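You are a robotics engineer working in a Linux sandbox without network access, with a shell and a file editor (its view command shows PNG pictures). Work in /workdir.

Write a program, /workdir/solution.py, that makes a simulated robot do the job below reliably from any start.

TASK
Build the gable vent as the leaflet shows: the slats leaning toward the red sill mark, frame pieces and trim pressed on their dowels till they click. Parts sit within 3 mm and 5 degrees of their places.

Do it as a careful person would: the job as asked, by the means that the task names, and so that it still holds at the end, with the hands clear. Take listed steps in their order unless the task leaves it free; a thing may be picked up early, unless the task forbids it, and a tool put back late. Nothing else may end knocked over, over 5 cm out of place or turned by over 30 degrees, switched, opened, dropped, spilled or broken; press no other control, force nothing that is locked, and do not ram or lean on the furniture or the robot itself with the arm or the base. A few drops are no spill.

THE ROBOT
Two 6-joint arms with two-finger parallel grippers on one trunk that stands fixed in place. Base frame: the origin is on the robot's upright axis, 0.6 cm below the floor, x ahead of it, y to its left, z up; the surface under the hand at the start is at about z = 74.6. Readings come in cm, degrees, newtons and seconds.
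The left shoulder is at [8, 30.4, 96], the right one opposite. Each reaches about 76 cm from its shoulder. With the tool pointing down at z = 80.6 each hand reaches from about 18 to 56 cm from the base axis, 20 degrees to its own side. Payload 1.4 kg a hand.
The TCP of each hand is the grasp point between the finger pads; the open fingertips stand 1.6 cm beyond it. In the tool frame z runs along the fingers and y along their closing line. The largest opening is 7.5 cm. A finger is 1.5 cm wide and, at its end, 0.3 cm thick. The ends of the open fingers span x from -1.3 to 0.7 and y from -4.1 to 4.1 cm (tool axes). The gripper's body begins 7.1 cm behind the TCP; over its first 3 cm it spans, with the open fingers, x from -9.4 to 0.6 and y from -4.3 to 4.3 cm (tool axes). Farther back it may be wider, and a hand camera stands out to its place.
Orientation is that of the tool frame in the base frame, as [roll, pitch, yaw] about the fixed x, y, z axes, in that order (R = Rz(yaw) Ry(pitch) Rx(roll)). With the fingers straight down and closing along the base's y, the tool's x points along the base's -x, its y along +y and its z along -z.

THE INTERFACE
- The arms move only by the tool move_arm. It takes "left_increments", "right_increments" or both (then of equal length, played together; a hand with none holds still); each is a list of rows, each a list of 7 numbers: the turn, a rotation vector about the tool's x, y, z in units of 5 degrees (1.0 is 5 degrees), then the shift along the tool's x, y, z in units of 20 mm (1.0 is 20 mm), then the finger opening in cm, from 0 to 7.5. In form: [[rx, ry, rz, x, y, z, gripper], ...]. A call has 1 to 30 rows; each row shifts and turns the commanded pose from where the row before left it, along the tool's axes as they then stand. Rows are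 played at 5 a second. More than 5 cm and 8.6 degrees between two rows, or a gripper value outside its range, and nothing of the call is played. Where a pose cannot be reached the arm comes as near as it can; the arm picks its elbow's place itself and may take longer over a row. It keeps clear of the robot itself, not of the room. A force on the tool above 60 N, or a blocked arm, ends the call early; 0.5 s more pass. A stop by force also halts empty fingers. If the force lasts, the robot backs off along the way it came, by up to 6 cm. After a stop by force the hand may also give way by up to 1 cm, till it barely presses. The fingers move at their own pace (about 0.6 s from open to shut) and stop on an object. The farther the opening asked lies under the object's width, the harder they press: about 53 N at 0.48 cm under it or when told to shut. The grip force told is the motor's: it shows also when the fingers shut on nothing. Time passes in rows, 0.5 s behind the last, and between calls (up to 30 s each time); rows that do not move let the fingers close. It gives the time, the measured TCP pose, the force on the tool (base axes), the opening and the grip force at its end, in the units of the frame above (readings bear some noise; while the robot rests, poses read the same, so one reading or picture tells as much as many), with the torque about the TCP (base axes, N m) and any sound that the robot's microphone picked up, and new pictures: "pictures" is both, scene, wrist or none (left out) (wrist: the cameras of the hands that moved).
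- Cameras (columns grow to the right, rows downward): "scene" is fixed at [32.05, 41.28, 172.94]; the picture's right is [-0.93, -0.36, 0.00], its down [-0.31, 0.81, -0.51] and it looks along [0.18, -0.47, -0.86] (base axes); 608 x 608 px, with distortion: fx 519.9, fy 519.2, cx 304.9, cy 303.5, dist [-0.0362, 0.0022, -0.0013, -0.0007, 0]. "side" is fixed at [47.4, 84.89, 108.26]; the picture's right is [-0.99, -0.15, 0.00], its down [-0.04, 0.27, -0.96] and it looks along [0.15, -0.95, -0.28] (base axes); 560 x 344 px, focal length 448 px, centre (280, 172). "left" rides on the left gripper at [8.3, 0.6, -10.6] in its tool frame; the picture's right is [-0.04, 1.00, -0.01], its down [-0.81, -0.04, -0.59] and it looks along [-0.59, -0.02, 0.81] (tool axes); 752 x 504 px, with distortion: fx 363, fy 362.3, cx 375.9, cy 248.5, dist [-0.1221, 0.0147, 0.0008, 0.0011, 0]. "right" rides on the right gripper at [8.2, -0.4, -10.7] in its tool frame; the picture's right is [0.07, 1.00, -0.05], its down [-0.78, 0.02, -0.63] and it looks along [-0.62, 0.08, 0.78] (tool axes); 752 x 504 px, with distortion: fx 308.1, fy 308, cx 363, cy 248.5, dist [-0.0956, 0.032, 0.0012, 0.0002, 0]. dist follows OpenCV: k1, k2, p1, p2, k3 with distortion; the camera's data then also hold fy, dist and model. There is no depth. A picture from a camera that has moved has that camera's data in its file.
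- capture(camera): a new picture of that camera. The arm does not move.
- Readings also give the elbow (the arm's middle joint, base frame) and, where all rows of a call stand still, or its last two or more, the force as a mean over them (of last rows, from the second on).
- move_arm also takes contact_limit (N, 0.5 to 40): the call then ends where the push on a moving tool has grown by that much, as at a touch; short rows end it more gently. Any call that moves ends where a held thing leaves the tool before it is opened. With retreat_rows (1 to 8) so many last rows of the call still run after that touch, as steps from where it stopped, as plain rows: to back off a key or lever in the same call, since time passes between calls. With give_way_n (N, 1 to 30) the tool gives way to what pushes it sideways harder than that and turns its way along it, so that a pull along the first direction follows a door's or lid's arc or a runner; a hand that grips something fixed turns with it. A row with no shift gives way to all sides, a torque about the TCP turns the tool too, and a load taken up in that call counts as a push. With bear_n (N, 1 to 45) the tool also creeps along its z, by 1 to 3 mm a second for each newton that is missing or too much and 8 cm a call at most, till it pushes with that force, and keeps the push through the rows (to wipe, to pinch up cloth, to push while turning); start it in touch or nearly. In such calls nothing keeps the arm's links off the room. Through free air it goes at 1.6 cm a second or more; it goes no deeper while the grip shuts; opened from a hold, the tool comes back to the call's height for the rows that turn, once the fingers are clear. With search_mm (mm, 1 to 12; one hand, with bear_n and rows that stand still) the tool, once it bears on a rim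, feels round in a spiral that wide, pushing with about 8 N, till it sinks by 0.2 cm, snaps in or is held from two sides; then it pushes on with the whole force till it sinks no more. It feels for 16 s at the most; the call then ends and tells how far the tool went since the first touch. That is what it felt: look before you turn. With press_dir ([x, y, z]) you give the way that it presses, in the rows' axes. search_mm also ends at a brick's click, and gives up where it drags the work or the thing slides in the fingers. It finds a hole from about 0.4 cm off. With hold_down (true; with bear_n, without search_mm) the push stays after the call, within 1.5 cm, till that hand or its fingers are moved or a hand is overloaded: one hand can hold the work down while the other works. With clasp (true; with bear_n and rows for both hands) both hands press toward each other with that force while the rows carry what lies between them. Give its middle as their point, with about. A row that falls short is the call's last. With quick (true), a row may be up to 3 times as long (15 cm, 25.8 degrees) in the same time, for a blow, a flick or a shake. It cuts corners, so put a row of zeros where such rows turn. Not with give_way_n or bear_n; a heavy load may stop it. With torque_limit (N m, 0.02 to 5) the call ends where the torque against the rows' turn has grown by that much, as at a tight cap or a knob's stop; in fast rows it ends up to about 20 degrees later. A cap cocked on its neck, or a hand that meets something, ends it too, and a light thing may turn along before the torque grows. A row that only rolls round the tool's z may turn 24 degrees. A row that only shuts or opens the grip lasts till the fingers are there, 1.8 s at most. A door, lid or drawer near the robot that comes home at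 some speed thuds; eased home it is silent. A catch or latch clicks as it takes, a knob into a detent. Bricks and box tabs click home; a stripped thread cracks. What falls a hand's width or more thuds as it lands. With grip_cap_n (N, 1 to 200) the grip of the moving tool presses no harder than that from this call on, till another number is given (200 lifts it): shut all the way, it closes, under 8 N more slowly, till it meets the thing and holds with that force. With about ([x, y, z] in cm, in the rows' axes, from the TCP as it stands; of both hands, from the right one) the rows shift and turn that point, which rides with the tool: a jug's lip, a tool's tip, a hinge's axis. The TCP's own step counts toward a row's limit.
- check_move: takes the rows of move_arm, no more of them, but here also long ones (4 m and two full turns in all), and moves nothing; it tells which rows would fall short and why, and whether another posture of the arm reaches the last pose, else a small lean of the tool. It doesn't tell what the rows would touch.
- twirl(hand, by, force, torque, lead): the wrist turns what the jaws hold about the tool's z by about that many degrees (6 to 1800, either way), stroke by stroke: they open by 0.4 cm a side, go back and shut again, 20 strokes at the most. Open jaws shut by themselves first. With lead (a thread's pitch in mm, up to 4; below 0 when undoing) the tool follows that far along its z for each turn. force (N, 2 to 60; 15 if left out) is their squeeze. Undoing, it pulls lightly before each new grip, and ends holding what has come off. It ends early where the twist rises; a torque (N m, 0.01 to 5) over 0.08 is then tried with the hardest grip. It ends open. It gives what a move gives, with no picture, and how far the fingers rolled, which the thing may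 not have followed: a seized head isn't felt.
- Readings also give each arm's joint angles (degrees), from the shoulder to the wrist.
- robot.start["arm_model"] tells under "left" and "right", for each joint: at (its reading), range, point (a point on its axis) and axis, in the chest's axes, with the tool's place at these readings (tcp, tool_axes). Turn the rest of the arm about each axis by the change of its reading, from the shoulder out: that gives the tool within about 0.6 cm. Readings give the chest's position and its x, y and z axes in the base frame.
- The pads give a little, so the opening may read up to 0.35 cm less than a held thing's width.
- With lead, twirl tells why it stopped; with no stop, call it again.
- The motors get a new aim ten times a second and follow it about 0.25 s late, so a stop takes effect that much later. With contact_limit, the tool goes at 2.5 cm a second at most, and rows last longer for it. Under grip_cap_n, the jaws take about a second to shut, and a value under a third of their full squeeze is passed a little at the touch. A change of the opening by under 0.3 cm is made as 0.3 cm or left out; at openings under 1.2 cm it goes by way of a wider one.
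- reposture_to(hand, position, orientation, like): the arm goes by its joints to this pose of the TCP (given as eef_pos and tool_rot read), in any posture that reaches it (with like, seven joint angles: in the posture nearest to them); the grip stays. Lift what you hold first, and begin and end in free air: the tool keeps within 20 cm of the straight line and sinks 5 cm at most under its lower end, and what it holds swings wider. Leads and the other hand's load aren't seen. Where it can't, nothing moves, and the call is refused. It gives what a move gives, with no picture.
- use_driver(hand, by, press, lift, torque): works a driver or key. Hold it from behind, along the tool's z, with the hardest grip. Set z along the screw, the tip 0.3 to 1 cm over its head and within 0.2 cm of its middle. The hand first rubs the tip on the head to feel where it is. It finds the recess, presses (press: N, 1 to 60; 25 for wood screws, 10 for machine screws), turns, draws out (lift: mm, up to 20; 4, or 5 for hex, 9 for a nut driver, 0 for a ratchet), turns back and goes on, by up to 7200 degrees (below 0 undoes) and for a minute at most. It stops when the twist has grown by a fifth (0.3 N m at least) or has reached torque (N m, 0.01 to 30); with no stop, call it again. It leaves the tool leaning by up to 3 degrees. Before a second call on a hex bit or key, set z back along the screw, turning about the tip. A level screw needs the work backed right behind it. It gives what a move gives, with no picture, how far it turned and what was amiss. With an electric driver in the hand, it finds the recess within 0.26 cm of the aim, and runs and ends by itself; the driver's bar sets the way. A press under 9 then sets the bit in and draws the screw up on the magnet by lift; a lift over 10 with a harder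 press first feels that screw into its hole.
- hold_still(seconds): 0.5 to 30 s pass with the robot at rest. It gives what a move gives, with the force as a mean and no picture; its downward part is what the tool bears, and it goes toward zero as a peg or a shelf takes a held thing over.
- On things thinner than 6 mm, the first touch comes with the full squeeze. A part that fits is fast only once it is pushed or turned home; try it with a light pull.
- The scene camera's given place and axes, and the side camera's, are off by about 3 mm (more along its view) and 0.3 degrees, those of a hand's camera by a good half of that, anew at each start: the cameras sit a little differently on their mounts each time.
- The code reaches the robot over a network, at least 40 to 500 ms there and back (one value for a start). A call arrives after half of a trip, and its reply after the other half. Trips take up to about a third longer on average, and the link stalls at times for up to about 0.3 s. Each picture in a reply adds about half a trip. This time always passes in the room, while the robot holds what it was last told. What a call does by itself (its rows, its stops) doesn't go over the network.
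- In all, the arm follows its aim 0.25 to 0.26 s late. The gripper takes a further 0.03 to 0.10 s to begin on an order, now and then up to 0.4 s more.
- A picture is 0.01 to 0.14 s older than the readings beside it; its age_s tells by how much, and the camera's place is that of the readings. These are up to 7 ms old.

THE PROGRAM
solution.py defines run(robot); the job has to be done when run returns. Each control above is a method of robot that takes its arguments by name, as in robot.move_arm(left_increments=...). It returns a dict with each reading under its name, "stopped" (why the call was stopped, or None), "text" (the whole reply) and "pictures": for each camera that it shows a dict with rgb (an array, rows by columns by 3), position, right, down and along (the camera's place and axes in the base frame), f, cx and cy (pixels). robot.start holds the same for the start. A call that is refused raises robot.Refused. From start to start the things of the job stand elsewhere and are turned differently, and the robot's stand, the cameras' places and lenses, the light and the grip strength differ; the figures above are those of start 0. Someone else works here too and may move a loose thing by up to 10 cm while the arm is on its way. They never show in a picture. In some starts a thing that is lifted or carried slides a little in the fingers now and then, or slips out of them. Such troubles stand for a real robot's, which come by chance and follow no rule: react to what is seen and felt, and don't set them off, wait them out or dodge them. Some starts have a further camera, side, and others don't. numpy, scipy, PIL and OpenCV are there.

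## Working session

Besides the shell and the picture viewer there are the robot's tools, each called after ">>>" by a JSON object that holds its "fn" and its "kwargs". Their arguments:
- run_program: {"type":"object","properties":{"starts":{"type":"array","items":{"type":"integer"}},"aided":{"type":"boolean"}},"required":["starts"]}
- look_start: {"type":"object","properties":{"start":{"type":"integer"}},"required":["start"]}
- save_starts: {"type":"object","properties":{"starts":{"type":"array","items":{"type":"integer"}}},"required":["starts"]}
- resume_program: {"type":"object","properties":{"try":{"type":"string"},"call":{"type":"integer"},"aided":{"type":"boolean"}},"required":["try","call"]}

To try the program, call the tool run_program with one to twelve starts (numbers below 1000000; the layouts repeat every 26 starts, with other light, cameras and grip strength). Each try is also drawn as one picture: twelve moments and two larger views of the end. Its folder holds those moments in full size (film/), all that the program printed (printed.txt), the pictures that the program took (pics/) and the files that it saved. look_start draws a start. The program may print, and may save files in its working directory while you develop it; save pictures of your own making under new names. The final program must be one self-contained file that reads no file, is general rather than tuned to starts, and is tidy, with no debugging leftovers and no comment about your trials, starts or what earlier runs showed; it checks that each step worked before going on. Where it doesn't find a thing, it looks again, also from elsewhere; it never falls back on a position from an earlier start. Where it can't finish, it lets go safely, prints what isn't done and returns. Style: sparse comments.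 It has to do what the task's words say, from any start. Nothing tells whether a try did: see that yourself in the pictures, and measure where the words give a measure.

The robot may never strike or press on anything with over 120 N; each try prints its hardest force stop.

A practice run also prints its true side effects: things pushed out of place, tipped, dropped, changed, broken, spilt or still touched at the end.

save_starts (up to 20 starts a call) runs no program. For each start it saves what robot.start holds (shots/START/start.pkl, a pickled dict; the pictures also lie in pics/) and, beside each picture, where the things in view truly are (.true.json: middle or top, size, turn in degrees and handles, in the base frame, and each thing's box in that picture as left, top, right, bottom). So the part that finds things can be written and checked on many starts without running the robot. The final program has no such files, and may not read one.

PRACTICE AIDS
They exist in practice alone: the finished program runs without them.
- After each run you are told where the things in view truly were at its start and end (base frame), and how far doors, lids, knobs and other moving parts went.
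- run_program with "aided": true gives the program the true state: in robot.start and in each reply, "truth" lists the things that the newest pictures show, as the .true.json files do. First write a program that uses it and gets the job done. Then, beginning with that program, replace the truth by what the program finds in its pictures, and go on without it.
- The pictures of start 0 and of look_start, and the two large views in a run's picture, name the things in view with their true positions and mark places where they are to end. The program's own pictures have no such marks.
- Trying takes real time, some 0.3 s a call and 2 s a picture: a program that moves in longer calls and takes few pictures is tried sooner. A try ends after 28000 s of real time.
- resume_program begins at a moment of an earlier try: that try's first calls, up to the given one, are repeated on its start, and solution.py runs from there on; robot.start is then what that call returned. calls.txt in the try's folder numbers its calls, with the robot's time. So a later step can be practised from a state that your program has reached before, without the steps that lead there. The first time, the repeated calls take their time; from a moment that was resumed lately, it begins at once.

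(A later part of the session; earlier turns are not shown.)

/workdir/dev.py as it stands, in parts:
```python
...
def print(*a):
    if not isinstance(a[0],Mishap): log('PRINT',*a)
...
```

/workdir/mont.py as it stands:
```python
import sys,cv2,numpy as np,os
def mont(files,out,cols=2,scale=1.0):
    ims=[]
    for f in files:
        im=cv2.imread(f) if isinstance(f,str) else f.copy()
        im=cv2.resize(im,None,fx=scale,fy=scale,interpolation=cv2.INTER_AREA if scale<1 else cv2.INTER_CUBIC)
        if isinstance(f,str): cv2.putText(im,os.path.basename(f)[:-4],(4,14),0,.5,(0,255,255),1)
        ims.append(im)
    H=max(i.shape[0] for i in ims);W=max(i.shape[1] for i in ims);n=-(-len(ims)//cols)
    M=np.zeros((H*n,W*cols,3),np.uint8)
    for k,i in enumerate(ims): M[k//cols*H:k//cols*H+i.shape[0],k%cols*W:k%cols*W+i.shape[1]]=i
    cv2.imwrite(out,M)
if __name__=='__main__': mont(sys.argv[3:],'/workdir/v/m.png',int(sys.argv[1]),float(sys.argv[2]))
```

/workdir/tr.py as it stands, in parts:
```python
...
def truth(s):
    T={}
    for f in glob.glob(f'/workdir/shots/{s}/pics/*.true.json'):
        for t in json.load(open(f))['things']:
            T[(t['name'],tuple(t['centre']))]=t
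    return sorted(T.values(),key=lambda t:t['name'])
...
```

```bash
cd /workdir && cat src/j_job.py
```

```text
# ---------------------------------------------------------------- the job

# One corner goes in first and is laid against its wall, then the other end comes down: depth, tilt, shift along the part.
THREADING = [(0.1, 4, -0.25), (0.4, 4, -0.25), (0.4, 4, 0), (0.4, 4, 0.2), (0.4, 3, 0.22), (0.45, 2, 0.22), (0.5, 1, 0.22),
             (0.55, 0, 0.18)]


class Fitting:
    """A part's way into its seat: at the height `walls` it gets between its neighbours, at `pins` onto its dowels."""

    def __init__(self, world, seat, part, flip):
        self.world, self.seat, self.part, self.flip = world, seat, part, flip
        lean = np.radians(LEAN)
        walls = {"slat": JAMB[2] / np.cos(lean) + SLAT[2] + SLAT[0] * np.tan(lean), "rail": 2 * JAMB[2],
                 "short trim": 2 * LONG_TRIM[2]}
        self.walls, self.pins = world.size * walls.get(part.kind, 0), world.size * DOWEL_HEIGHT * (part.kind != "slat")
        self.top, self.feet = max(self.walls, self.pins), np.array([(0, -0.8, -1), (0, 0.8, -1)]) * part.shape.half
        self.up = self.pose(0)[:3, 2]

    def pose(self, height, tilt=0.0, along=0.0):
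        """A tilt raises the end at -y if it is positive, the other one if not."""
        corner = np.array([0, np.sign(tilt), -1]) * self.part.shape.half
        return self.world.seat_pose(self.seat) @ twist(np.array([-tilt, 0, 0, 0, along, height]), corner) @ self.flip

    def tool(self, *place):
        return self.pose(*place) @ inv(self.part.local)

    @property
    def ends(self):
        return apply(self.part.local, self.feet)

    def offsets(self):
        return apply(inv(self.pose(0)) @ self.part.pose, self.feet) - self.feet

    def heights(self):
        return self.offsets()[:, 2]

    def entered(self):
        return (abs(self.offsets()) < (0.45, 0.45, 0.85 * self.pins or 3)).all()


class Job(Surveyor):
    def __init__(self, robot):
        super().__init__(robot)
        self.seats = leaflet()

    def build(self):
        for seat in self.seats:
            self.persist(seat)
        self.park()

    def persist(self, seat):
        mishap, self.clicked = None, False
        for attempt in range(12):
            try:
                for arm in self.arms.values():
                    if arm.held and attempt % 2 == 0:
                        self.set_down(arm)
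                if mishap or self.world.edge is None:
                    self.survey(mishap and mishap.place)
                    self.bring_frame()
                return self.fill(seat)
            except Mishap as error:
                print(mishap := error)
        raise mishap

    def fill(self, seat):
        if not seat.part:
            holder = next((arm for arm in self.arms.values() if arm.held), None)
            self.secure(self.occupant(seat) or self.mount(self.get_ready(holder or self.fetch(seat), seat), seat))
        self.check(seat.part, 0.5)

    def occupant(self, seat):
        for part in self.world.known():
            if part.kind == seat.kind and not isinstance(part.parent, Arm):
                for fitting in (Fitting(self.world, seat, part, flip) for flip in part.shape.flips[:2]):
                    if fitting.entered():
                        return fitting
        return None

    def close_on(self, part, grasp):
        """Takes hold of a part that lies free or is held out by the other hand."""
        world, arm, giver = self.world, grasp.arm, part.parent if isinstance(part.parent, Arm) else None

        def tool(back):
            return part.pose @ grasp.tool @ shift(-back * Z)

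        if not giver:
            self.park(world.other(arm))
        arm.opening, planned = grasp.opening, part.middle
        self.travel(arm, arm.solve(tool(grasp.depth + 3.5)))
        part.doubt(0.4, 0.08)
        views = self.confirm(part, arm.side, giver.side if giver else "scene")
        neighbours = [b for b in world.known(part, *world.boards) if norm(b.middle - planned) < 20 and not self.surveyed]
        if not giver and (norm(part.middle - planned) > 1 or any(gone([b], views) for b in neighbours)):
            raise Mishap(f"things have moved near the {part.kind}", planned)
        try:
            self.glide(arm, tool(grasp.depth + 0.7))
            self.settle(arm, tool(grasp.depth + 0.7), 0.13, loose=arm.pose[:3, 2], tries=3)
            self.glide(arm, tool(0), 0.7)
            if self.settle(arm, tool(0), 0.15, tries=2) > 0.6:
                raise Mishap(f"the fingers didn't get round the {part.kind}", planned)
            pose = part.pose
            self.grip(arm, 0)
            if not -0.5 < arm.width - grasp.width < 1.5:
                raise Mishap(f"missed the {part.kind}", planned)
        except Mishap:
            self.planner.failed_grasps.append(tool(0))
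            self.grip(arm, grasp.opening)
            self.withdraw(arm, -arm.pose[:3, 2], grasp.depth + 3.5)
            raise
        skew = apart(grasp.tool, grasp.squared)[1]
        offset = (inv(arm.pose) @ pose @ grasp.tool)[:3, 3] * (1, 0, 1)
        part.put(arm.pose @ shift(offset) @ inv(grasp.squared), np.array((0.7, 2, 0.7)) + skew / 4,
                 np.array((0.15, 0.1, 0.15)) + skew / 60, arm, arm.pose)
        arm.held, arm.clasp, self.surveyed = part, min(arm.width, grasp.width), False
        if giver:
            self.let_go(giver, 2.5)
            self.withdraw(giver, -giver.pose[:3, 2], 6)

    def let_go(self, arm, wider):
        arm.held = None
        self.grip(arm, arm.width + wider)

    def withdraw(self, arm, direction, distance):
        """Moves straight out, then bends toward the shoulder as far as the reach demands."""
        home = unit((shoulder(arm.side) - arm.pose[:3, 3]) * (1, 1, 0))
        share = np.linspace(0, 1, int(distance / 1.2) + 3)[1:, None]
        paths = [arm.solve(shift(part * distance * (share * direction + share ** 2 * bend * home)) @ arm.pose)
                 for part in (1, 0.6, 0.3) for bend in (0, 0.2, 0.5, 1)]
        self.follow(arm, next((p for p in paths if slack(p).min() > min(0, slack(arm.q) - 1)), paths[-1]))

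    def set_down(self, arm):
        part, tool = arm.held, self.planner.resting_place(arm)
        self.travel(arm, arm.solve(shift(8 * Z) @ tool))
        self.glide(arm, shift(-0.4 * Z) @ tool, 0.7)
        part.forget()
        self.let_go(arm, 1.5)
        self.withdraw(arm, unit(Z - arm.pose[:3, 2]), 8)

    def bring_frame(self):
        """Slides the frame to where the hands reach the seats that are left."""
        world, frame, seats = self.world, self.world.frame, [seat for seat in self.seats if not seat.part]
        for _ in range(0 if any(arm.held for arm in self.arms.values()) else 6):
            way = self.planner.frame_way(seats, 0.5 if len(world.stack(frame)) == 1 else 4)
            grasp, way = self.planner.frame_grasp(way) if len(way) > 1 else (None, way)
            if not grasp:
                return
            arm, tight = grasp.arm, self.planner.side_room(way[1:]).min() < 0
            self.close_on(frame, grasp)
            goal = shift((world.table + frame.shape.half[2] - way[-1, 2, 3]) * Z) @ way[-1]
            stops = [frame.pose, *way[1:]]
            try:
                self.follow(arm, arm.solve(np.vstack([line(a, b, 1.2, 4) for a, b in zip(stops, stops[1:])]) @ inv(frame.local)))
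            finally:
                frame.put(goal, (0.02, 0.02, 3), (0.7, 0.7, 0.02))
                self.let_go(arm, grasp.opening - arm.width)
                self.withdraw(arm, unit(Z - arm.pose[:3, 2]), 9)
                for body in world.known(*world.stack(frame)) if tight else ():
                    body.doubt((0, 0, 2), (0.7, 0.7, 0), np.eye(4))
            self.confirm(frame, arm.side, "scene")
            if tight:
                self.survey()

    def fetch(self, seat):
        parts = [part for part in self.world.known() if part.kind == seat.kind and not part.fixed]
        parts = [part for part in parts if self.world.over_frame(part)] or parts
        options = [(grasp, part) for part in parts if (grasp := self.planner.first_grasp(part, seat)) and grasp.cost < NO]
        if not options:
            raise Mishap(f"no grasp on a {seat.kind}", parts[0].middle if parts else None)
        grasp, part = min(options, key=lambda o: o[0].cost)
        self.close_on(part, grasp)
        self.withdraw(grasp.arm, Z, 7)
        return grasp.arm

    def get_ready(self, arm, seat):
        """Passes the part from hand to hand till one holds it so that it can be seated."""
        part = arm.held
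        for limit in (14, 20, 30, NO):
            part.doubt((0.5, 3, 0.5), (0.25, 0.05, 0.25), arm.pose)
            self.confirm(part, arm.side, "scene")
            cost = self.planner.seating(arm, seat)[0]
            if cost < limit:
                return arm
            _, pose, grasp = self.planner.handover(arm, part, seat, inv(part.local)[None], arm.width, np.zeros(1))
            if grasp.cost >= NO > cost:
                return arm
            if grasp.cost >= NO or limit == NO:
                raise Mishap(f"no way to hand the {part.kind} over", part.middle)
            self.travel(arm, arm.solve(pose @ inv(part.local)))
            part.doubt((0.5, 3, 0.5), (0.2, 0.05, 0.2), arm.pose)
            self.confirm(part, arm.side, "scene")
            if norm(apply(part.pose, part.shape.hull) - apply(pose, part.shape.hull)).max() < 2:
                self.close_on(part, grasp)
                self.park(arm)
                arm = grasp.arm

    def mount(self, arm, seat):
        """Sets the held part onto its dowels or into its slots, and lets go."""
        world, part = self.world, arm.held
        _, flip, release = self.planner.seating(arm, seat)
        fitting, self.clicked = Fitting(world, seat, part, flip), False
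        self.park(world.other(arm))
        self.travel(arm, arm.solve(fitting.tool(fitting.top + 2.5)))
        try:
            self.insert(arm, fitting, release + 0.2)
        except Mishap:
            if not self.clicked:
                self.back_out(arm, fitting)
                raise
        part.put(fitting.pose(0.2 if fitting.pins else 0), (1, 0.3, 0.1), (0.03, 0.05, 0.3 + release), world.frame)
        self.let_go(arm, 0.8)
        self.withdraw(arm, fitting.up, 7)
        return fitting

    def back_out(self, arm, fitting):
        """Lifts the part out, rocking it so that the frame doesn't come along."""
        heights = np.arange(0.3, min(fitting.top, 4), 0.3)
        tools = shift(np.outer(heights, fitting.up)) @ arm.pose @ turn("y", 4 * np.sin(3 * heights))
        if arm.held and arm.touching and slack(arm.solve(tools)).min() > 0:
            self.push(arm, tools, np.zeros((len(tools), 3)), Z)
        self.withdraw(arm, fitting.up, 6)

    def oversee(self, helper, part, pose, seen=0, postures=()):
        """Brings the free hand's camera to where it sees a side of a part that will be at this pose."""
        spots = grid((-1, 1), (-1, -0.5, 0.5, 1), (-1, 1))
        sides = unit(spots * (1, 0.2, 0) @ pose[:3, :3].T + 0.55 * Z)
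        shown = sides[:, 2] > 0.2
        return self.watch(helper, apply(pose, spots[shown] * part.shape.half), sides[shown], 8, seen, postures)

    def check(self, part, doubt):
        """Looks with both hands at a part and at the frame, either of which may have been shifted."""
        frame = self.world.frame
        if isinstance(part.parent, Arm):
            part.doubt(doubt * np.array((0.3, 4, 0.3)), doubt * np.array((0.35, 0.02, 0.35)), part.parent.pose)
        frame.doubt((0, 0, 0.5 * doubt), (0.2 * doubt, 0.2 * doubt, 0))
        if gone(self.world.stack(frame), self.confirm(part, *self.arms)):
            raise Mishap("the frame has moved", frame.middle)

    def insert(self, arm, fitting, last):
        postures, seen = [arm.solve(fitting.tool(height)) for height in (fitting.top, -1)], 0
        first = max((1, -1), key=lambda end: slack(arm.solve(fitting.tool(fitting.top + 1, 4 * end))))
        for attempt in range(10):
            if attempt % 5 == 0:
                seen = self.oversee(self.world.other(arm), fitting.part, fitting.pose(fitting.top), seen, postures)
                self.check(fitting.part, 1.3)
            height = fitting.heights().max()
            if self.clicked or height < last + (0.4 if fitting.pins else 0.9):
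                return
            if self.planner.seating(arm, fitting.seat)[0] > NO + 15:
                break
            outside, end = 0 < fitting.walls < height + 0.25, first * (-1) ** (attempt // 2)
            if outside or fitting.pins:
                height, lean = (fitting.walls, (4 * end, -0.25 * end)) if outside else (fitting.pins, ())
                if attempt == 0 or outside:
                    self.glide(arm, fitting.tool(height + 0.8, *lean), 0.6)
                    self.settle(arm, fitting.tool(height + 0.45, *lean), 0.12, fitting.ends, fitting.up, 3)
                    self.check(fitting.part, 0.25)
                stray = shift(RANDOM.normal(0, 0.012 * attempt, 3) * (1, 1, 0))
                self.settle(arm, stray @ fitting.tool(height + 0.2, *lean), 0.07 + 0.03 * outside, fitting.ends, fitting.up, 10)
            if outside:
                self.push(arm, [fitting.tool(height - depth, tilt * end, along * end) for depth, tilt, along in THREADING],
                          np.zeros((len(THREADING), 3)), Z)
                height -= THREADING[-1][0]
            goal = fitting.pins + 0.6 if 0 < fitting.pins < height - 1 else last
            self.slide(arm, fitting, height, goal, (3.5 if goal == last and fitting.pins else 1.5) + attempt / 2)
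            self.check(fitting.part, 1)
        raise Mishap(f"the {fitting.seat.name} doesn't go in", self.world.frame.middle)

    def slide(self, arm, fitting, start, end, newtons):
        """Pushes a part in along its way, and eases off where it has got to."""
        share = np.linspace(0, 1, 7 + int(start - end))[1:]
        self.push(arm, [fitting.tool(start + (end - start) * s ** 1.3) for s in share],
                  -np.outer(newtons * share ** 2.5, fitting.up), fitting.ends.mean(0))
        height = np.clip(fitting.heights().mean() + 0.1, end, fitting.top)
        self.push(arm, [fitting.tool(height)] * 2, -np.outer((newtons / 2, 0.3), fitting.up), fitting.ends.mean(0))

    def secure(self, fitting):
        """Presses a part home: till it clicks or, a slat, till it is seen to be down."""
        part, frame = fitting.part, self.world.frame
        (centre, half), holes = part.shape.boxes[0], part.shape.holes
        span = holes[0] if fitting.pins else 0.6 * half * Y
        presses = [(0, 52), (1, 36), (-1, 36), (0, 60)]
        while not self.clicked:
            self.check(part, 0.5)
            if not presses or not fitting.pins and fitting.heights().max() < 0.25:
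                break
            share, most = presses.pop(0)
            place = span * (1, share, 0) + (centre + half) * Z
            self.press(fitting, place, range(12, most + 1, 8) if fitting.pins else (3, most / 6))
            part.doubt((1, 0.2, 0), (0, 0, 0.2))
        if not fitting.pins:
            if fitting.heights().max() > 0.5:
                raise Mishap(f"{fitting.seat.name} isn't down", part.middle)
            part.put(fitting.pose(0), (0.3, 2, 0.3), 0.08, frame)
        elif self.clicked:
            part.put(fitting.pose(0), 0.15, 0.03, frame)
        else:
            if "trim" in part.kind:  # its two faces look much alike, and it only clicks with the beads up
                part.put(part.pose @ turn("y", 180), 1, 0.1)
            raise Mishap(f"the {fitting.seat.name} didn't click", part.middle)
        part.fixed, fitting.seat.part = True, part

    def press(self, fitting, place, forces):
        """Bears on a place of a part with the shut fingers, harder and harder."""
        part = fitting.part
        cost, arm, tool = self.planner.pressing(apply(part.pose, place), forces[-1] * 0.7)
        if cost >= NO:
            raise Mishap(f"no way to press the {part.kind}", part.middle)
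        grip, point = inv(part.pose) @ tool, apply(inv(tool) @ part.pose, place)
        self.park(self.world.other(arm))
        arm.opening = 0
        self.travel(arm, arm.solve(shift(3 * Z) @ tool))
        self.confirm(part, arm.side)
        if not fitting.entered():
            raise Mishap(f"the {fitting.seat.name} has left its place", part.middle)
        tool, newtons = part.pose @ grip, 0
        try:
            self.glide(arm, shift(0.7 * Z) @ tool)
            self.settle(arm, shift(0.3 * Z) @ tool, 0.12, loose=Z, tries=3)
            for force in forces:
                self.push(arm, [tool] * 3, -np.outer(np.linspace(newtons, force, 3), Z), point)
                newtons = force
                if self.clicked:
                    break
            self.push(arm, [tool] * 7, -np.outer(np.linspace(newtons, 0, 7), Z), point)
        except Mishap as mishap:
            print(mishap)
        self.withdraw(arm, Z, 7)
        if not self.clicked:
            self.oversee(self.world.other(arm), part, part.pose)

    def give_up(self):
        for step, arm in itertools.product((self.set_down, self.park), self.arms.values()):
            try:
                if arm.held or step == self.park:
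                    step(arm)
            except (Mishap, self.robot.Refused) as error:
                print(error)


def run(robot):
    job = Job(robot)
    try:
        job.build()
    except (Mishap, robot.Refused) as error:
        print("Stopping:", error)
        job.give_up()
    missing = [seat.name for seat in job.seats if not seat.part]
    print("Not done: " + ", ".join(missing) if missing else "The vent is built.")
```

```bash
cd /workdir && cat dev.py hook.py lb build.py ed.py rp.py tt.py ov; cat t_r.py smoke.py
```

```text
import pickle,time,os
np.set_printoptions(precision=2,suppress=True,linewidth=200)
REC=open('rec.pkl','wb');LOG=open('log.txt','w');DEPTH_=[0];CALLS=[0];T0=time.time()
import builtins
def log(*a): builtins.print(f'{CALLS[0]:3d}'+' '*DEPTH_[0],*a,file=LOG,flush=True)
def brief(a):
    if isinstance(a,Arm): return a.side[0].upper()
    if isinstance(a,Body): return f'{a.kind}@{np.round(a.middle).astype(int) if a.local is not None else None}'
    if isinstance(a,Seat): return '>'+a.name
    if isinstance(a,Grasp): return f'G({a.arm.side[0]} c{a.cost:.1f} {a.x.round(1)})'
    if isinstance(a,(float,np.floating)): return f'{a:.2f}'
    if isinstance(a,(bool,np.bool_,str)): return str(a)
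    if isinstance(a,tuple): return ' '.join(map(brief,a))
    return ''
def trace(cls,*names):
    for n in names:
        if not hasattr(cls,n): continue
        def w(self,*a,_f=getattr(cls,n),_n=n,**k):
            if cls is not Planner: log(_n,brief(a))
            DEPTH_[0]+=1;t=time.process_time()
            try: r=_f(self,*a,**k)
            except Mishap as e:
                if not hasattr(e,'told'): log('MISHAP',e);e.told=1
                raise
            finally: DEPTH_[0]-=1
            if cls is Planner: log(_n,brief(a),'->',brief(r),f'{time.process_time()-t:.1f}s')
            return r
        setattr(cls,n,w)
_gi=Grasp.__init__
def gi(self,arm,handle,x,cost): _gi(self,arm,handle,x,cost);self.x=x
Grasp.__init__=gi
def overlay(v,things):
    im=v.rgb[...,::-1].copy();cv2.drawContours(im,cv2.findContours(v.blocked,1,1)[0],-1,(120,0,0),1)
    for t in things:
        col={'left jamb':(255,0,0),'right jamb':(0,0,255),'rail':(255,0,255),'slat':(0,255,0),'frame':(255,255,0),'board':(0,255,255)}.get(t.kind,(255,100,0))
        for p in v.project(outline(v,t,[o for o in things if o is not t],6)[0]): cv2.circle(im,tuple(np.rint(p*16).astype(int).tolist()),9,col,-1,cv2.LINE_AA,4)
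    return im
_st=World.study;os.makedirs('ov',exist_ok=True)
def st(self,views,focus=None):
    l0=focus and focus.local;_st(self,views,focus)
    for v in views:
        n=v.arm.side[0] if v.arm else 's'
        log('see',n,' '.join(f'{b.kind[:2].upper() if b is focus else b.kind[:2]}{q*100:.0f}/{c:.0f}' for b,(q,c) in ((b,(agreement(m),m[0,1])) for b,m in v.met.items()) if c>100 or q<.45 and c>30 or b is focus or b.kind=='frame'),between(np.eye(4),inv(l0)@focus.local) if focus and v is views[-1] else '')
        cv2.imwrite(f'ov/{CALLS[0]:03d}{n}.jpg',overlay(v,[b.at(b.pose) for b in self.known()]))
World.study=st
class Spy:
    def __init__(s,robot): s.r=robot;s.start=robot.start;s.Refused=robot.Refused;s.truth=robot.start.get('truth');s.keys=set(robot.start)|{'left_mean force','right_mean force'}
    def __getattr__(s,n):
        if n[0]=='_': raise AttributeError(n)
        def f(**k):
            r=getattr(s.r,n)(**k);CALLS[0]+=1
            pickle.dump((CALLS[0],n,k,{a:b for a,b in r.items() if a!='pictures'}),REC);REC.flush()
            if n=='capture': s.truth=r.get('truth')
            for key in r:
                if key not in s.keys and key!='taken' and 'allow a turn' not in key or key=='stopped' and r[key]: log('!!',key,':',str(r[key])[:200])
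            return r
        return f
trace(Planner,'frame_grasp')
trace(Job,*[n for n in vars(Job) if n[0]!='_' and n not in('withdraw','slide','let_go','check','occupant','persist','build','secure','insert','oversee')])
trace(Surveyor,'survey','take_stock')
def report(w):
    import sys;sys.path.insert(0,'/workdir');import dv,tr
    T,sz=dv.from_truth(tr.truth(int(os.getcwd().split('start')[-1])%26));o='';ft=[x for x in T if x.kind=='frame'][0];off=w.frame.middle-ft.middle
    for b in w.bodies:
        if b.local is None: o+=f' [{b.kind} NONE]';continue
        x=min((x for x in T if x.kind==b.kind),key=lambda x:norm(x.middle-b.middle),default=b)
        d=norm(x.middle+off-b.middle);a=min(apart(b.pose@f,x.pose)[1] for f in b.shape.flips)
        o+=f' {b.kind[:2]}{b.grade*100:.0f}'+(f'({d:.1f},{a:.0f}/{getattr(x,"tilt",0):.0f})' if d>.7 or abs(a-getattr(x,"tilt",0))>4 else '')
    return f'sz{w.size-sz:+.3f} off{off} edge{w.edge}'+o
def true_of(job,kind,near):
    N={'screened back frame':'frame','cedar slat':'slat','frame rail':'rail'}
    T=[t for t in job.robot.truth or [] if N.get(t['name'],t['name'])==kind]
    t=min(T,key=lambda t:norm(np.array(t['centre'])-near),default=None)
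    return t and (t['centre'],t['yaw'],t['tilt'])
def checkpoint(job,name):
    r,job.robot=job.robot,None;pickle.dump(job,open(f'ck_{CALLS[0]}.pkl','wb'));job.robot=r;log('CHECKPOINT',name)
class _P(pickle.Pickler):
    def persistent_id(s,o):
        if isinstance(o,type) and globals().get(o.__name__) is o and o.__module__==Job.__module__: return o.__name__
class _U(pickle.Unpickler):
    def persistent_load(s,n): return globals()[n]
def checkpoint(job,name,*extra):
    r,job.robot=job.robot,None;_P(open(f'ck_{CALLS[0]}.pkl','wb')).dump((job,*extra));job.robot=r;log('CHECKPOINT',name)
def restore(robot,f):
    job,*extra=_U(open(f,'rb')).load();job.robot=Spy(robot);return (job,*extra)
_se=Rig.settle
def se(self,*a,**k):
    c=CALLS[0];e=_se(self,*a,**k);log(f'settle {e:.2f}/{a[2]} in {CALLS[0]-c}');return e
Rig.settle=se
_he=Fitting.heights
def he(self):
    import sys;log('offs' if sys._getframe(1).f_code.co_name=='insert' else 'felt',*self.offsets());return _he(self)
Fitting.heights=he
def guarded(f):
    def g(robot):
        try: f(robot)
        except Exception:
            import traceback;log('CRASH',traceback.format_exc()[-700:])
    return g
_fi=Job.persist
def fi(self,*a):
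    if self.world.edge is not None: checkpoint(self,a[0].name)
    _fi(self,*a)
    if a: log('truth',true_of(self,a[0].kind,a[0].part.middle),true_of(self,'frame',0))
Job.persist=fi
_bf=Job.bring_frame
def bf(self):
    if not hasattr(self,'rep'): self.rep=1;log(report(self.world));checkpoint(self,'surveyed')
    _bf(self);f=self.world.frame;log('FRAME',f'{f.middle[0]:.0f},{f.middle[1]:.0f},{heading(f.pose[:2,0]):.0f}')
Job.bring_frame=bf
_sg=Planner.seating
def sg(self,*a):
    import sys;r=_sg(self,*a)
    if sys._getframe(1).f_code.co_name=='get_ready' or r[0]>NO: log(f'seating {r[0]:.1f} rel {r[2]}')
    return r
Planner.seating=sg
_tr=World.trace
def tr_(self,v,b,*a):
    l=b.local;r=_tr(self,v,b,*a);log('TRACE',r,between(np.eye(4),inv(l)@b.local));return r
World.trace=tr_
_fd=Finder.find
def fd(self,*a):
    k=self.world.known();r=_fd(self,*a)
    if self.world.edge is not None:
        for b in self.world.known(*k): log('found',brief(b),f'{b.grade:.2f}',b.pose[2,:3])
    return r
Finder.find=fd
def print(*a):
    if not isinstance(a[0],Mishap): log('PRINT',*a)
_run=run
@guarded
def run(robot):
    _run(Spy(robot));import resource;log(f'END {time.time()-T0:.0f}s {time.process_time():.0f}cpu MB',resource.getrusage(0).ru_maxrss//1024)
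import zlib,io
os.makedirs('st',exist_ok=True);_IN=[0]
def dumper(cls,n):
    f=getattr(cls,n)
    def w(self,*a,**k):
        if not _IN[0]:
            for arm in self.arms.values(): arm.lens.rgb=arm.lens.light=arm.lens.slopes=None
            r,p,self.robot,self.reply=self.robot,self.reply,None,None;b=io.BytesIO();_P(b).dump((self,n,a));self.robot,self.reply=r,p
            open(f'st/{CALLS[0]:04d}.z','wb').write(zlib.compress(b.getvalue(),1))
        _IN[0]+=1
        try: return f(self,*a,**k)
        finally: _IN[0]-=1
    setattr(cls,n,w)
dumper(Job,'check');dumper(Surveyor,'confirm')
#!/bin/bash
# brief log of the newest run: seats, mishaps
n=${1:-$(ls /workdir/runs | tail -1 | cut -c1-3)}
for d in /workdir/runs/${n}_*; do echo "== $d"; python3 - $d <<'P'
import sys,re
o='';n=0;h=0
for l in open(sys.argv[1]+'/log.txt'):
    w=l.split()
    if len(w)<2: continue
    if w[1]=='CHECKPOINT': o+=f' {w[0]}:'+''.join(x[:2] for x in w[2:])
    elif w[1]=='FRAME': o+='('+w[2]+')'
    elif w[1]=='offs': o+='.'
    elif w[1]=='close_on': o+='<'+l.split('G(')[1][0]+l.split(' c')[-1].split('.')[0]
    elif w[1]=='press': o+='p'
    elif 'heard' in l: o+='!' if 'snap' in l else '['+l.split(':',1)[1].strip()+']'
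    elif w[1] in('MISHAP','TRACE','found','PRINT','END','CRASH','!!') or not w[0].isdigit() or 'NONE' in l: o+='\n  '+' '.join(w)[:170]+' |'
print(o)
P
done
import glob,sys
src=''.join(open(f).read() for f in sorted(glob.glob('/workdir/src/*.py')))
open('/workdir/lib.py','w').write(src)
if len(sys.argv)>1:
    open('/workdir/solution.py','w').write(src.rstrip()+'\n' if sys.argv[1]=='final' else src+''.join(open(f).read() for f in sys.argv[1:]))
def sub(f,a,b):
    f=f if '.' in f else [x for x in __import__('glob').glob('/workdir/src/'+f+'_*.py')][0]
    s=open(f).read();assert s.count(a)==1,(f,a,s.count(a));open(f,'w').write(s.replace(a,b))
# replays the survey of a recorded run with the current code
from dv import *
import lib,tr,json,sys,resource,time
from PIL import Image
class Replay:
    class Refused(Exception): pass
    def __init__(s,d):
        s.d=d;s.R=list(rec(d));s.i=0;s.pics=sorted(glob.glob(d+'/pics/*.png'),key=lambda f:int(f.split('/')[-1].split('_')[0]))
        s.start=pickle.load(open(d+'/start.pkl','rb')) if glob.glob(d+'/start.pkl') else pickle.load(open(f"shots/{d.split('start')[-1]}/start.pkl",'rb'))
        s.pics=[p for p in s.pics if not p.split('/')[-1].startswith('000')]
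    def nxt(s,n): return next(j for j in range(s.i,len(s.R)) if s.R[j][1]==n)
    def move_arm(s,**k): return s.R[s.nxt('hold_still')][3]
    def hold_still(s,**k): s.i=s.nxt('hold_still')+1;return s.R[s.i-1][3]
    def capture(s,camera):
        f=s.pics.pop(0);assert camera in f,(camera,f)
        p=json.load(open(f[:-4]+'.json'));p['rgb']=np.array(Image.open(f).convert('RGB'));return {'pictures':{camera:p}}
def mb(): return resource.getrusage(0).ru_maxrss//1024,round(time.process_time())
if __name__=='__main__':
    job=lib.Job(Replay(sys.argv[1]));print(mb());job.survey();print(mb())
    T,sz=from_truth(tr.truth(int(sys.argv[1].split('start')[-1])));w=job.world
    off=w.frame.middle-[x for x in T if x.kind=='frame'][0].middle
    print([b.middle-off for b in w.boards],[t['centre'] for t in tr.truth(int(sys.argv[1].split('start')[-1])) if 'board' in t['name']])
    g,way=job.planner.frame_move(job.steps);print(mb(),way[-1,:3,3],heading(way[-1,:2,0]),w.edge)
    job.planner.first_grasp(w.parts[0],job.seats[0]);print(mb())
# tt.py RUN START from to name : truth of the frame and of the named things near it (frame axes)
from dv import *
import sys
run,s,a,b,name=sys.argv[1:6];last=None
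for c,n,k,r in rec(f'runs/{run}_start{s}'):
    if n=='capture' and int(a)<=c<=int(b):
        f=[t for t in r['truth'] if 'back frame' in t['name']]
        if not f: continue
        f=f[0];F=inv(shift(f['centre'])@turn('z',f['yaw']))
        o=f"{f['centre']} {f['yaw']} {f['tilt']} "+' '.join(f"{apply(F,t['centre'])}{wrap(t['yaw']-f['yaw']):.0f}/{t['tilt']}" for t in r['truth'] if name in t['name'] and norm(apply(F,t['centre']))<16)
        if o!=last: print(c,o)
        last=o
#!/bin/bash
# ov RUN START cols scale names...
d=/workdir/runs/$1_start$2/ov; c=$3; s=$4; shift 4; f=""
for n in "$@"; do [ -f $d/$n.jpg ] && f="$f $d/$n.jpg" || echo "no $n"; done
rm -f /workdir/v/m.png; python3 /workdir/mont.py $c $s $f
@guarded
def run(robot):
    job,=restore(robot,open('/workdir/resume.txt').read().strip());job.planner=Planner(job.world)
    if not job.seats[0].part: job.bring_frame()
    for seat in job.seats:
        if not seat.part: job.persist(seat)
    job.park();log('END')
import runpy,pickle,os
os.makedirs('/tmp/x_start0',exist_ok=True);os.chdir('/tmp/x_start0')
class R:
    start=pickle.load(open('/workdir/shots/0/start.pkl','rb'));n=0
    class Refused(Exception): pass
    def __getattr__(s,n):
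        def f(**k):
            R.n+=1
            if R.n>12: raise R.Refused('enough')
            return {**R.start,'stopped':None}
        return f
runpy.run_path('/workdir/solution.py')['run'](R())
os.system('tail -n 8 log.txt')
```

```bash
cd /workdir && cp -r src /tmp/src_ctx7_start && ./lb 027 | cut -c1-200 | awk '/start(3|4|16|24)$/{p=1} /start(6|12|15|21)$/{p=0} p' | head -120
```

```text
== /workdir/runs/027_start16
 40:su<r4(37,-10,-88)<r8...!. 121:rija<r6..p! 172:hera<r2...p! 230:sira<r16
  240 MISHAP out of the right arm's reach |(37,-10,-88)<r31
  279 MISHAP out of the right arm's reach |(37,-10,-88)<r27
  321 MISHAP the fingers didn't get round the rail |
  339 found rail@[ 66 -38 75] 0.71 [-1. 0. -0.] |(37,-10,-88)<r18<l7....p! 433:sl5<r2.. 480:sl4<r2.. 524:sl3<r2.. 569:sl2<r3.. 611:sl1<r28
  627 MISHAP no way to hand the slat over |(37,-10,-89)
  641 MISHAP no way to hand the slat over |
  664 found slat@[ 55 -21 76] 0.78 [0. 0. 1.] |(37,-10,-89)<r28
  678 MISHAP no way to hand the slat over |(37,-10,-89)
  692 MISHAP no way to hand the slat over |
  713 found slat@[ 55 -20 76] 0.77 [0. 0.01 1. ] |(37,-10,-89)<r28
  724 MISHAP no way to hand the slat over |(37,-10,-89)
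  738 MISHAP no way to hand the slat over |
  759 found slat@[ 55 -20 76] 0.82 [ 0. -0. 1.] |(37,-10,-89)<r28
  771 MISHAP no way to hand the slat over |(37,-10,-89)
  784 MISHAP no way to hand the slat over |
  806 found slat@[ 56 -20 76] 0.80 [-0. -0.01 1. ] |(37,-10,-89)<r28
  817 MISHAP no way to hand the slat over |(37,-10,-89)
  830 MISHAP no way to hand the slat over |
  853 found slat@[ 55 -21 76] 0.77 [-0. -0.01 1. ] |(37,-10,-89)<r28
  866 MISHAP no way to hand the slat over |(37,-10,-89)
  879 MISHAP no way to hand the slat over |
  879 PRINT Stopping: no way to hand the slat over |
  884 PRINT Not done: slat 1, left trim, right trim, head trim, sill trim |
  884 END 1900s 276cpu MB 305 |
== /workdir/runs/027_start24

  40 sz+0.003 off[ 0.28 -0.11 -0.03] edge[ 0.99 -0.12 32.4 ] fr72 bo49 bo51 le67 ri69 ra74 ra81 sl81 sl80 sl79 sl77 sl79 lo81 lo80 sh77 [short trim NONE] | 40:su<r7(45,-7,-23)<l3...p! 115:rija<r10..p!
  190 !! right hand out of reach, approached as far as the arm can : row 4 (row 4: joint 3 at its end (1 is at the shoulder); short by 1.9 cm and 7.0 degrees) |
  190 MISHAP the right arm was stopped: row 4 (row 4: joint 3 at its end (1 is at the shoulder); short by 1.9 cm and 7.0 degrees) |
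  191 !! right hand out of reach, approached as far as the arm can : row 3 (row 3: joint 3 at its end (1 is at the shoulder); short by 1.0 cm and 3.0 degrees) |
  191 MISHAP the right arm was stopped: row 3 (row 3: joint 3 at its end (1 is at the shoulder); short by 1.0 cm and 3.0 degrees) |
  192 !! right hand out of reach, approached as far as the arm can : row 4 (row 4: joint 3, 4 at its end (1 is at the shoulder); short by 1.7 cm and 7.0 degrees) |
  192 MISHAP the right arm was stopped: row 4 (row 4: joint 3, 4 at its end (1 is at the shoulder); short by 1.7 cm and 7.0 degrees) |
  193 !! right hand out of reach, approached as far as the arm can : row 2 (row 2: joint 3, 4 at its end (1 is at the shoulder); short by 0.6 cm and 3.0 degrees) |
  193 MISHAP the right arm was stopped: row 2 (row 2: joint 3, 4 at its end (1 is at the shoulder); short by 0.6 cm and 3.0 degrees) |
  194 !! right hand out of reach, approached as far as the arm can : row 3 (row 3: joint 3, 4 at its end (1 is at the shoulder); short by 1.8 cm and 7.0 degrees) |
  194 MISHAP the right arm was stopped: row 3 (row 3: joint 3, 4 at its end (1 is at the shoulder); short by 1.8 cm and 7.0 degrees) |
  195 !! right hand out of reach, approached as far as the arm can : row 1 (row 1: joint 3, 4 at its end (1 is at the shoulder); short by 0.8 cm and 4.0 degrees) |
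  195 MISHAP the right arm was stopped: row 1 (row 1: joint 3, 4 at its end (1 is at the shoulder); short by 0.8 cm and 4.0 degrees) |
  196 !! right hand out of reach, approached as far as the arm can : row 1 (row 1: joint 3, 4 at its end (1 is at the shoulder); short by 0.8 cm and 3.0 degrees) |
  196 MISHAP the right arm was stopped: row 1 (row 1: joint 3, 4 at its end (1 is at the shoulder); short by 0.8 cm and 3.0 degrees) |
  197 !! right hand out of reach, approached as far as the arm can : row 3 (row 3: joint 4 at its end (1 is at the shoulder); short by 0.6 cm and 4.0 degrees) |
  197 MISHAP the right arm was stopped: row 3 (row 3: joint 4 at its end (1 is at the shoulder); short by 0.6 cm and 4.0 degrees) |
  202 !! stopped : stopped in row 11 (right hand): the arm was blocked; the commanded pose is now the measured one |
  202 !! stops so far : 1 |
  202 !! stopped in row 11 (right hand) : the arm was blocked; the commanded pose is now the measured one |
  202 MISHAP the right arm was stopped: stopped in row 11 (right hand): the arm was blocked; the commanded pose is now the measured one |
  203 !! right hand out of reach, approached as far as the arm can : row 1 (row 1: joint 3, 4 at its end (1 is at the shoulder); short by 2.5 cm and 4.0 degrees) |
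  203 !! stops so far : 1 |
  203 MISHAP the right arm was stopped: row 1 (row 1: joint 3, 4 at its end (1 is at the shoulder); short by 2.5 cm and 4.0 degrees) |
  204 !! right hand out of reach, approached as far as the arm can : row 1 (row 1: joint 3, 4 at its end (1 is at the shoulder); short by 2.5 cm and 4.0 degrees) |
  204 !! stops so far : 1 |
  204 MISHAP the right arm was stopped: row 1 (row 1: joint 3, 4 at its end (1 is at the shoulder); short by 2.5 cm and 4.0 degrees) |
  205 !! right hand out of reach, approached as far as the arm can : row 1 (row 1: joint 3, 4 at its end (1 is at the shoulder); short by 2.7 cm and 5.0 degrees) |
  205 !! stops so far : 1 |
  205 MISHAP the right arm was stopped: row 1 (row 1: joint 3, 4 at its end (1 is at the shoulder); short by 2.7 cm and 5.0 degrees) |
  205 PRINT Stopping: the right arm was stopped: row 1 (row 1: joint 3, 4 at its end (1 is at the shoulder); short by 2.7 cm and 5.0 degrees) |
  206 !! right hand out of reach, approached as far as the arm can : row 1 (row 1: joint 3, 4 at its end (1 is at the shoulder); short by 2.5 cm and 4.0 degrees) |
  206 !! stops so far : 1 |
  206 PRINT Not done: head rail, sill rail, slat 5, slat 4, slat 3, slat 2, slat 1, left trim, right trim, head trim, sill trim |
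  206 END 504s 84cpu MB 298 |
== /workdir/runs/027_start3

  40 sz+0.001 off[ 0.06 -0.04 -0.19] edge[ 1. -0.01 24.3 ] fr77 bo64 bo46 le82(0.6,123/90) ri83 ra84 ra85 sl83 sl81 sl80 sl82 sl81 lo86 lo86 [short trim NONE] [short trim N | 40:su<r5(42,-14,-88)<l11<
  535 MISHAP the slat 1 doesn't go in |
  546 found short trim@[ 36 -54 75] 0.79 [-0.01 -0. 1. ] |
  546 found short trim@[ 54 -50 75] 0.75 [0. 0. 1.] |(55,-13,-95)..........
  622 MISHAP the slat 1 doesn't go in |
  645 found slat@[ 42 -20 76] 0.77 [-0. 0. 1.] |<r1(38,-1,-94)<r28
  674 MISHAP no way to hand the slat over |(38,-1,-94)
  687 MISHAP no way to hand the slat over |
  709 found slat@[ 43 -20 76] 0.81 [0. 0. 1.] |(38,-1,-94)<r28
  720 MISHAP no way to hand the slat over |(38,-1,-94)
  733 MISHAP no way to hand the slat over |
  755 found slat@[ 43 -21 76] 0.83 [-0. -0. 1.] |(38,-1,-94)<r28
  768 MISHAP no way to hand the slat over |(38,-1,-94)
  781 MISHAP no way to hand the slat over |
  802 found slat@[ 43 -20 76] 0.82 [ 0. -0.01 1. ] |(38,-1,-94)<r28
  814 MISHAP no way to hand the slat over |(38,-1,-94)
  828 MISHAP no way to hand the slat over |
  850 found slat@[ 43 -21 76] 0.81 [0. 0. 1.] |(38,-1,-94)<r28
  862 MISHAP no way to hand the slat over |(38,-1,-94)
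  875 MISHAP no way to hand the slat over |
  875 PRINT Stopping: no way to hand the slat over |
  880 PRINT Not done: slat 1, left trim, right trim, head trim, sill trim |
  880 END 1959s 221cpu MB 295 |
== /workdir/runs/027_start4
 40:su<l19(36,-1,71)<l3
  104 TRACE True [ 0.01 -0.05 0.07 0. -0.79 -0.05] |..p! 144:rija<l3..p! 195:hera<r13<l7..
  261 MISHAP the frame has moved |
  272 TRACE True [-0.01 -0.07 -3.97 9.48 -2.15 0.01] |
  272 found board@[59 29 75] 0.33 [0. 0. 1.] |(41,8,68).
  292 TRACE True [-2.28 0.17 0.21 0.02 -0.92 0.31] |.
  303 TRACE False [ 0. 0. 0. 0. -0. 0.] |.
  311 TRACE False [0. 0. 0. 0. 0. 0.] |...
  340 TRACE False [ 0. 0. 0. 0. -0. 0.] |..
  363 TRACE False [0. 0. 0. 0. 0. 0.] |..
  379 TRACE False [ 0. 0. 0. 0. -0. 0.] |
  381 MISHAP the head rail doesn't go in |
  403 found rail@[41 30 77] 0.63 [-0. -0.01 1. ] |(41,9,71)<l2.
  434 TRACE False [0. 0. 0. 0. 0. 0.] |.
  442 TRACE False [0. 0. 0. 0. 0. 0.] |
  444 MISHAP the rail isn't where it should be |(41,9,70)
  458 TRACE True [ 6.53 -1.3 0.98 -0.12 0.23 0.74] |..
  495 TRACE False [ 0. 0. 0. 0. -0. -0.] |
  497 MISHAP the rail isn't where it should be |
  520 found rail@[40 32 78] 0.68 [0.01 0.02 1. ] |(40,10,69)<l2.........
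  668 TRACE False [0. 0. 0. 0. 0. 0.] |
  670 MISHAP the rail isn't where it should be |
  682 TRACE False [0. 0. 0. 0. 0. 0.] |
  682 TRACE True [ -0.22 -0.12 -24.54 2.55 2.31 0.15] |(39,13,43)
  691 MISHAP the frame has moved |
  713 TRACE False [ 0. 0. 0. 0. 0. -0.] |
  713 TRACE True [-0.04 -0.11 6.12 -4.46 -2.57 0.25] |
  713 found rail@[40 42 78] 0.79 [-0. -0.03 1. ] |(38,8,47)<l2.....
  788 TRACE True [-22.19 1.21 0.5 -0.03 -0.61 0.01] |
  793 MISHAP the frame has moved |
  804 TRACE False [0. 0. 0. 0. 0. 0.] |
```

```bash
cd /workdir && cat tr.py dv.py; python3 - <<'E'
import tr
for s in range(32):
    T=tr.truth(s)
    print(s,[(t['name'].split()[-1][:2],round(t['tilt'])) for t in T if ('rail' in t['name'] or 'jamb' in t['name'] or 'trim' in t['name'] or 'cedar' in t['name']) and 'tilt' in t and t['tilt']>3])
E
```

```text
import json,glob,pickle,numpy as np
def truth(s):
    T={}
    for f in glob.glob(f'/workdir/shots/{s}/pics/*.true.json'):
        for t in json.load(open(f))['things']:
            T[(t['name'],tuple(t['centre']))]=t
    return sorted(T.values(),key=lambda t:t['name'])
if __name__=='__main__':
  for s in range(32):
    T=truth(s); st=pickle.load(open(f'shots/{s}/start.pkl','rb'))
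    o=f"{s} n={len(T)} cam={np.round(st['pictures']['scene']['position']).astype(int)} {'S' if 'side' in st['pictures'] else ''}"
    for t in T:
        if t['name'].startswith('scre'): o+=f" FR {t['centre']} y{t['yaw']:.0f} {t['size']}"
    for t in T:
        if 'jamb' in t['name'] and 'board' not in t['name'] or 'rail' in t['name']: o+=f" |{t['name'][0]} {t['centre'][0]:.0f},{t['centre'][1]:.0f} y{t['yaw']:.0f}"+(f" T{t['tilt']}" if t['tilt'] else '')
    print(o)
import os;os.environ['OPENBLAS_NUM_THREADS']='1'
import json,pickle,glob,time
from lib import *
from scipy.optimize import least_squares
from mont import mont
np.set_printoptions(precision=2,suppress=True,linewidth=170)
def pic(f):
    c=json.load(open(f+'.json'));c['rgb']=cv2.imread(f+'.png')[...,::-1].copy();return c
def load(f): return View(pic(f))
def draw(v,things,others=(),k=1,crop=False,sp=5,mask=True):
    im=v.rgb[...,::-1].copy()
    if mask: im[v.blocked>0]=im[v.blocked>0]//2+np.uint8([70,0,0])
    im=cv2.resize(im,None,fx=k,fy=k,interpolation=cv2.INTER_CUBIC);al=[]
    for i,t in enumerate(things):
        uv=(v.project(outline(v,t,[o for o in (*things,*others) if o is not t],sp/k)[0])+.5)*k-.5;al+=list(uv)
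        col={'left jamb':(255,0,0),'right jamb':(0,0,255),'rail':(255,0,255),'slat':(0,255,0),'frame':(255,255,0),'board':(0,255,255),'sign':(0,255,255)}.get(t.kind,(255,100,0))
        for p in uv: cv2.circle(im,tuple(np.rint(p*16).astype(int)),12,col,-1,cv2.LINE_AA,4)
    if crop and al:
        a=np.maximum(np.min(al,0)-20,0).astype(int);b=(np.max(al,0)+20).astype(int);im=im[a[1]:b[1],a[0]:b[0]]
    return im
NAMES={'screened back frame':'frame','cedar slat':'slat','frame rail':'rail','slat board':'board','jamb board':'board'}
def from_truth(T,s=None):
    if s is None: s=[t for t in T if t['name'][:3]=='scr'][0]['size'][1]/28
    S={k:v.scaled(s) for k,v in SHAPES.items()};out=[]
    for t in T:
        k=NAMES.get(t['name'],t['name'])
        if k not in S: continue
        P=shift(t['centre'])@turn('z',t['yaw']+(90 if k in('rail','slat','short trim') else 0))
        if t['tilt']<45:
            if k in('frame','rail','left jamb','right jamb'): P=P@shift((0,0,-.51*s))
            if k=='board': P=P@shift((0,0,-1.95*s))@turn('z',180*(P[0,1]<0))
        th=Thing(k,S[k],P);th.tilt=t['tilt'];out.append(th)
    return out,s
def rec(d):
    f=open(d+'/rec.pkl','rb');out=[]
    while 1:
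        try: out.append(pickle.load(f))
        except Exception: return out
0 [('tr', 14)]
1 [('ra', 90), ('tr', 9)]
2 [('ja', 90), ('tr', 4)]
3 [('ja', 90), ('ja', 90)]
4 [('ra', 90), ('ra', 90), ('tr', 5), ('tr', 5)]
5 [('ra', 94)]
6 [('tr', 7)]
7 []
8 [('ra', 90)]
9 [('ra', 95)]
10 [('ra', 96)]
11 [('ra', 90)]
12 [('ra', 91), ('ra', 106)]
13 []
14 [('ra', 90)]
15 [('tr', 7)]
16 [('ra', 90), ('tr', 7)]
17 [('ra', 90), ('tr', 7)]
18 []
19 [('tr', 5)]
20 [('ra', 97)]
21 [('ra', 89), ('ja', 11)]
22 [('ra', 90), ('tr', 11)]
23 [('ra', 90)]
24 [('ra', 90), ('tr', 7)]
25 [('ra', 93), ('ja', 7), ('tr', 6)]
26 [('tr', 14)]
27 [('ra', 90), ('tr', 9)]
28 [('ja', 90), ('tr', 4)]
29 [('ja', 90), ('ja', 90)]
30 [('ra', 90), ('ra', 90), ('tr', 5), ('tr', 5)]
31 [('ra', 94)]
```

```bash
cd /workdir && python3 tt.py 027 4 195 320 rail | cut -c1-160; awk '$1>=195 && $1<=262' runs/027_start4/log.txt | cut -c1-170
```

```text
195 [36.1, -0.3, 76.1] 71.0 0 
231 [36.1, -0.3, 76.1] 71.0 0 [-0.06 12.46  9.1 ]1/179
236 [36.1, -0.3, 76.1] 71.0 0 [-0.25 12.71  7.9 ]0/176
243 [36.1, -0.3, 76.1] 71.0 0 [ 0.03 12.81  4.4 ]0/180
258 [35.3, -0.3, 78.3] 72.0 21 [ 0.03 12.21  0.  ]-1/175
265 [41.0, 8.3, 76.7] 68.0 3 
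279 [41.0, 8.3, 76.7] 68.0 3 [ 0.16 12.68  8.5 ]0/178
284 [41.0, 8.3, 76.7] 68.0 3 [-0.34 12.59  7.7 ]0/179
291 [41.0, 8.3, 76.7] 68.0 3 [-0.25 12.63  4.2 ]0/177
302 [40.9, 8.2, 76.8] 70.0 3 [-0.05 12.43  3.7 ]-2/178
310 [40.9, 8.1, 76.8] 70.0 3 [-0.28 12.46  3.7 ]-1/178
318 [40.8, 8.0, 76.8] 71.0 3 [-0.13 12.96  3.8 ]0/178
195  see l le78/251 fr67/121 RI63/157 
195  see r RI0/0 [ 0.07  0.01 -0.12  0.01 -0.03  0.01]
195 truth ([38.9, 7.8, 79.2], 71.0, 0) ([36.1, -0.3, 76.1], 71.0, 0)
195 CHECKPOINT head rail
195 fill >head rail
195  fetch >head rail
195   close_on rail@[ 33 -45  77] G(r c13.5 [  0.4   5.9 -32.7   1.6   1.1   0.    0. ])
200    see r sh77/117 RA83/77 
200    see s bo65/133 lo75/107 fr69/105 RA66/28 [ 0.21  0.03 -0.12 -0.01  0.05 -0.04]
201    settle 0.08/0.13 in 0
204    settle 0.18/0.15 in 2
206  get_ready R >head rail
209   see r sh80/117 RA82/78 
209   see s bo65/133 lo75/107 fr70/104 RA79/23 [ 0.36  0.02  0.17 -0.05 -0.12 -0.05]
209   seating 378.9 rel 0.0
213   see r le77/165 fr79/130 RA80/78 
213   see s bo64/133 lo75/107 fr69/103 RA71/23 [-0.01  0.26 -0.14  0.02  0.02  0.  ]
213   close_on rail@[ 48 -16  93] G(l c7.8 [-0.9  0.4 27.3  1.7  1.   0.   0. ])
217    see l fr53/21 RA51/96 
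217    see r le78/163 fr79/125 RA79/78 [-0.03  0.56  0.08  0.02 -0.01 -0.  ]
219    settle 0.03/0.13 in 1
220    settle 0.07/0.15 in 0
227   see l RA60/71 
227   see s bo64/134 lo75/107 fr70/125 RA67/16 [ 0.5  -0.35 -0.1   0.02 -0.11 -0.06]
227   seating 2.2 rel 0.0
227  mount L >head rail
232   see l le63/266 fr69/168 ri66/153 RA66/71 
232   see r ri82/220 fr73/117 RA75/97 [-0.76 -0.26  0.19  0.02  0.02 -0.01]
232   offs [-0.02 -0.05  7.23] [-0.11 -0.05  7.02]
234   settle 0.08/0.12 in 1
237   see l le71/256 ri64/149 fr68/123 RA67/71 
237   see r ri81/217 fr72/117 RA70/97 [ 0.1  -0.19 -0.06  0.01  0.02 -0.01]
238   settle 0.10/0.1 in 1
240   felt [ 0.13 -0.03  2.19] [ 0.14 -0.03  2.27]
244   see l le74/247 ri62/150 fr74/73 RA64/71 
244   see r ri81/212 fr64/117 RA71/81 [-0.13 -0.32 -0.06  0.01 -0.02  0.  ]
244   offs [ 0.31 -0.07  2.41] [ 0.29 -0.07  2.45]
254   settle 0.16/0.07 in 10
255   felt [0.23 0.34 0.  ] [0.39 0.34 0.05]
259   see l le18/234 ri19/98 fr28/64 RA63/63 
259   see r ri9/194 fr15/81 le11/51 lo5/90 lo29/82 bo2/48 RA62/59 [-5.26  0.18  0.27  0.02 -0.22  0.14]
259   back_out L 
261   MISHAP the frame has moved
261 survey 
```

```bash
cd /workdir && ./ov 027 4 2 1 200r 213r 217l 232r
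```

```text
(no output)
```

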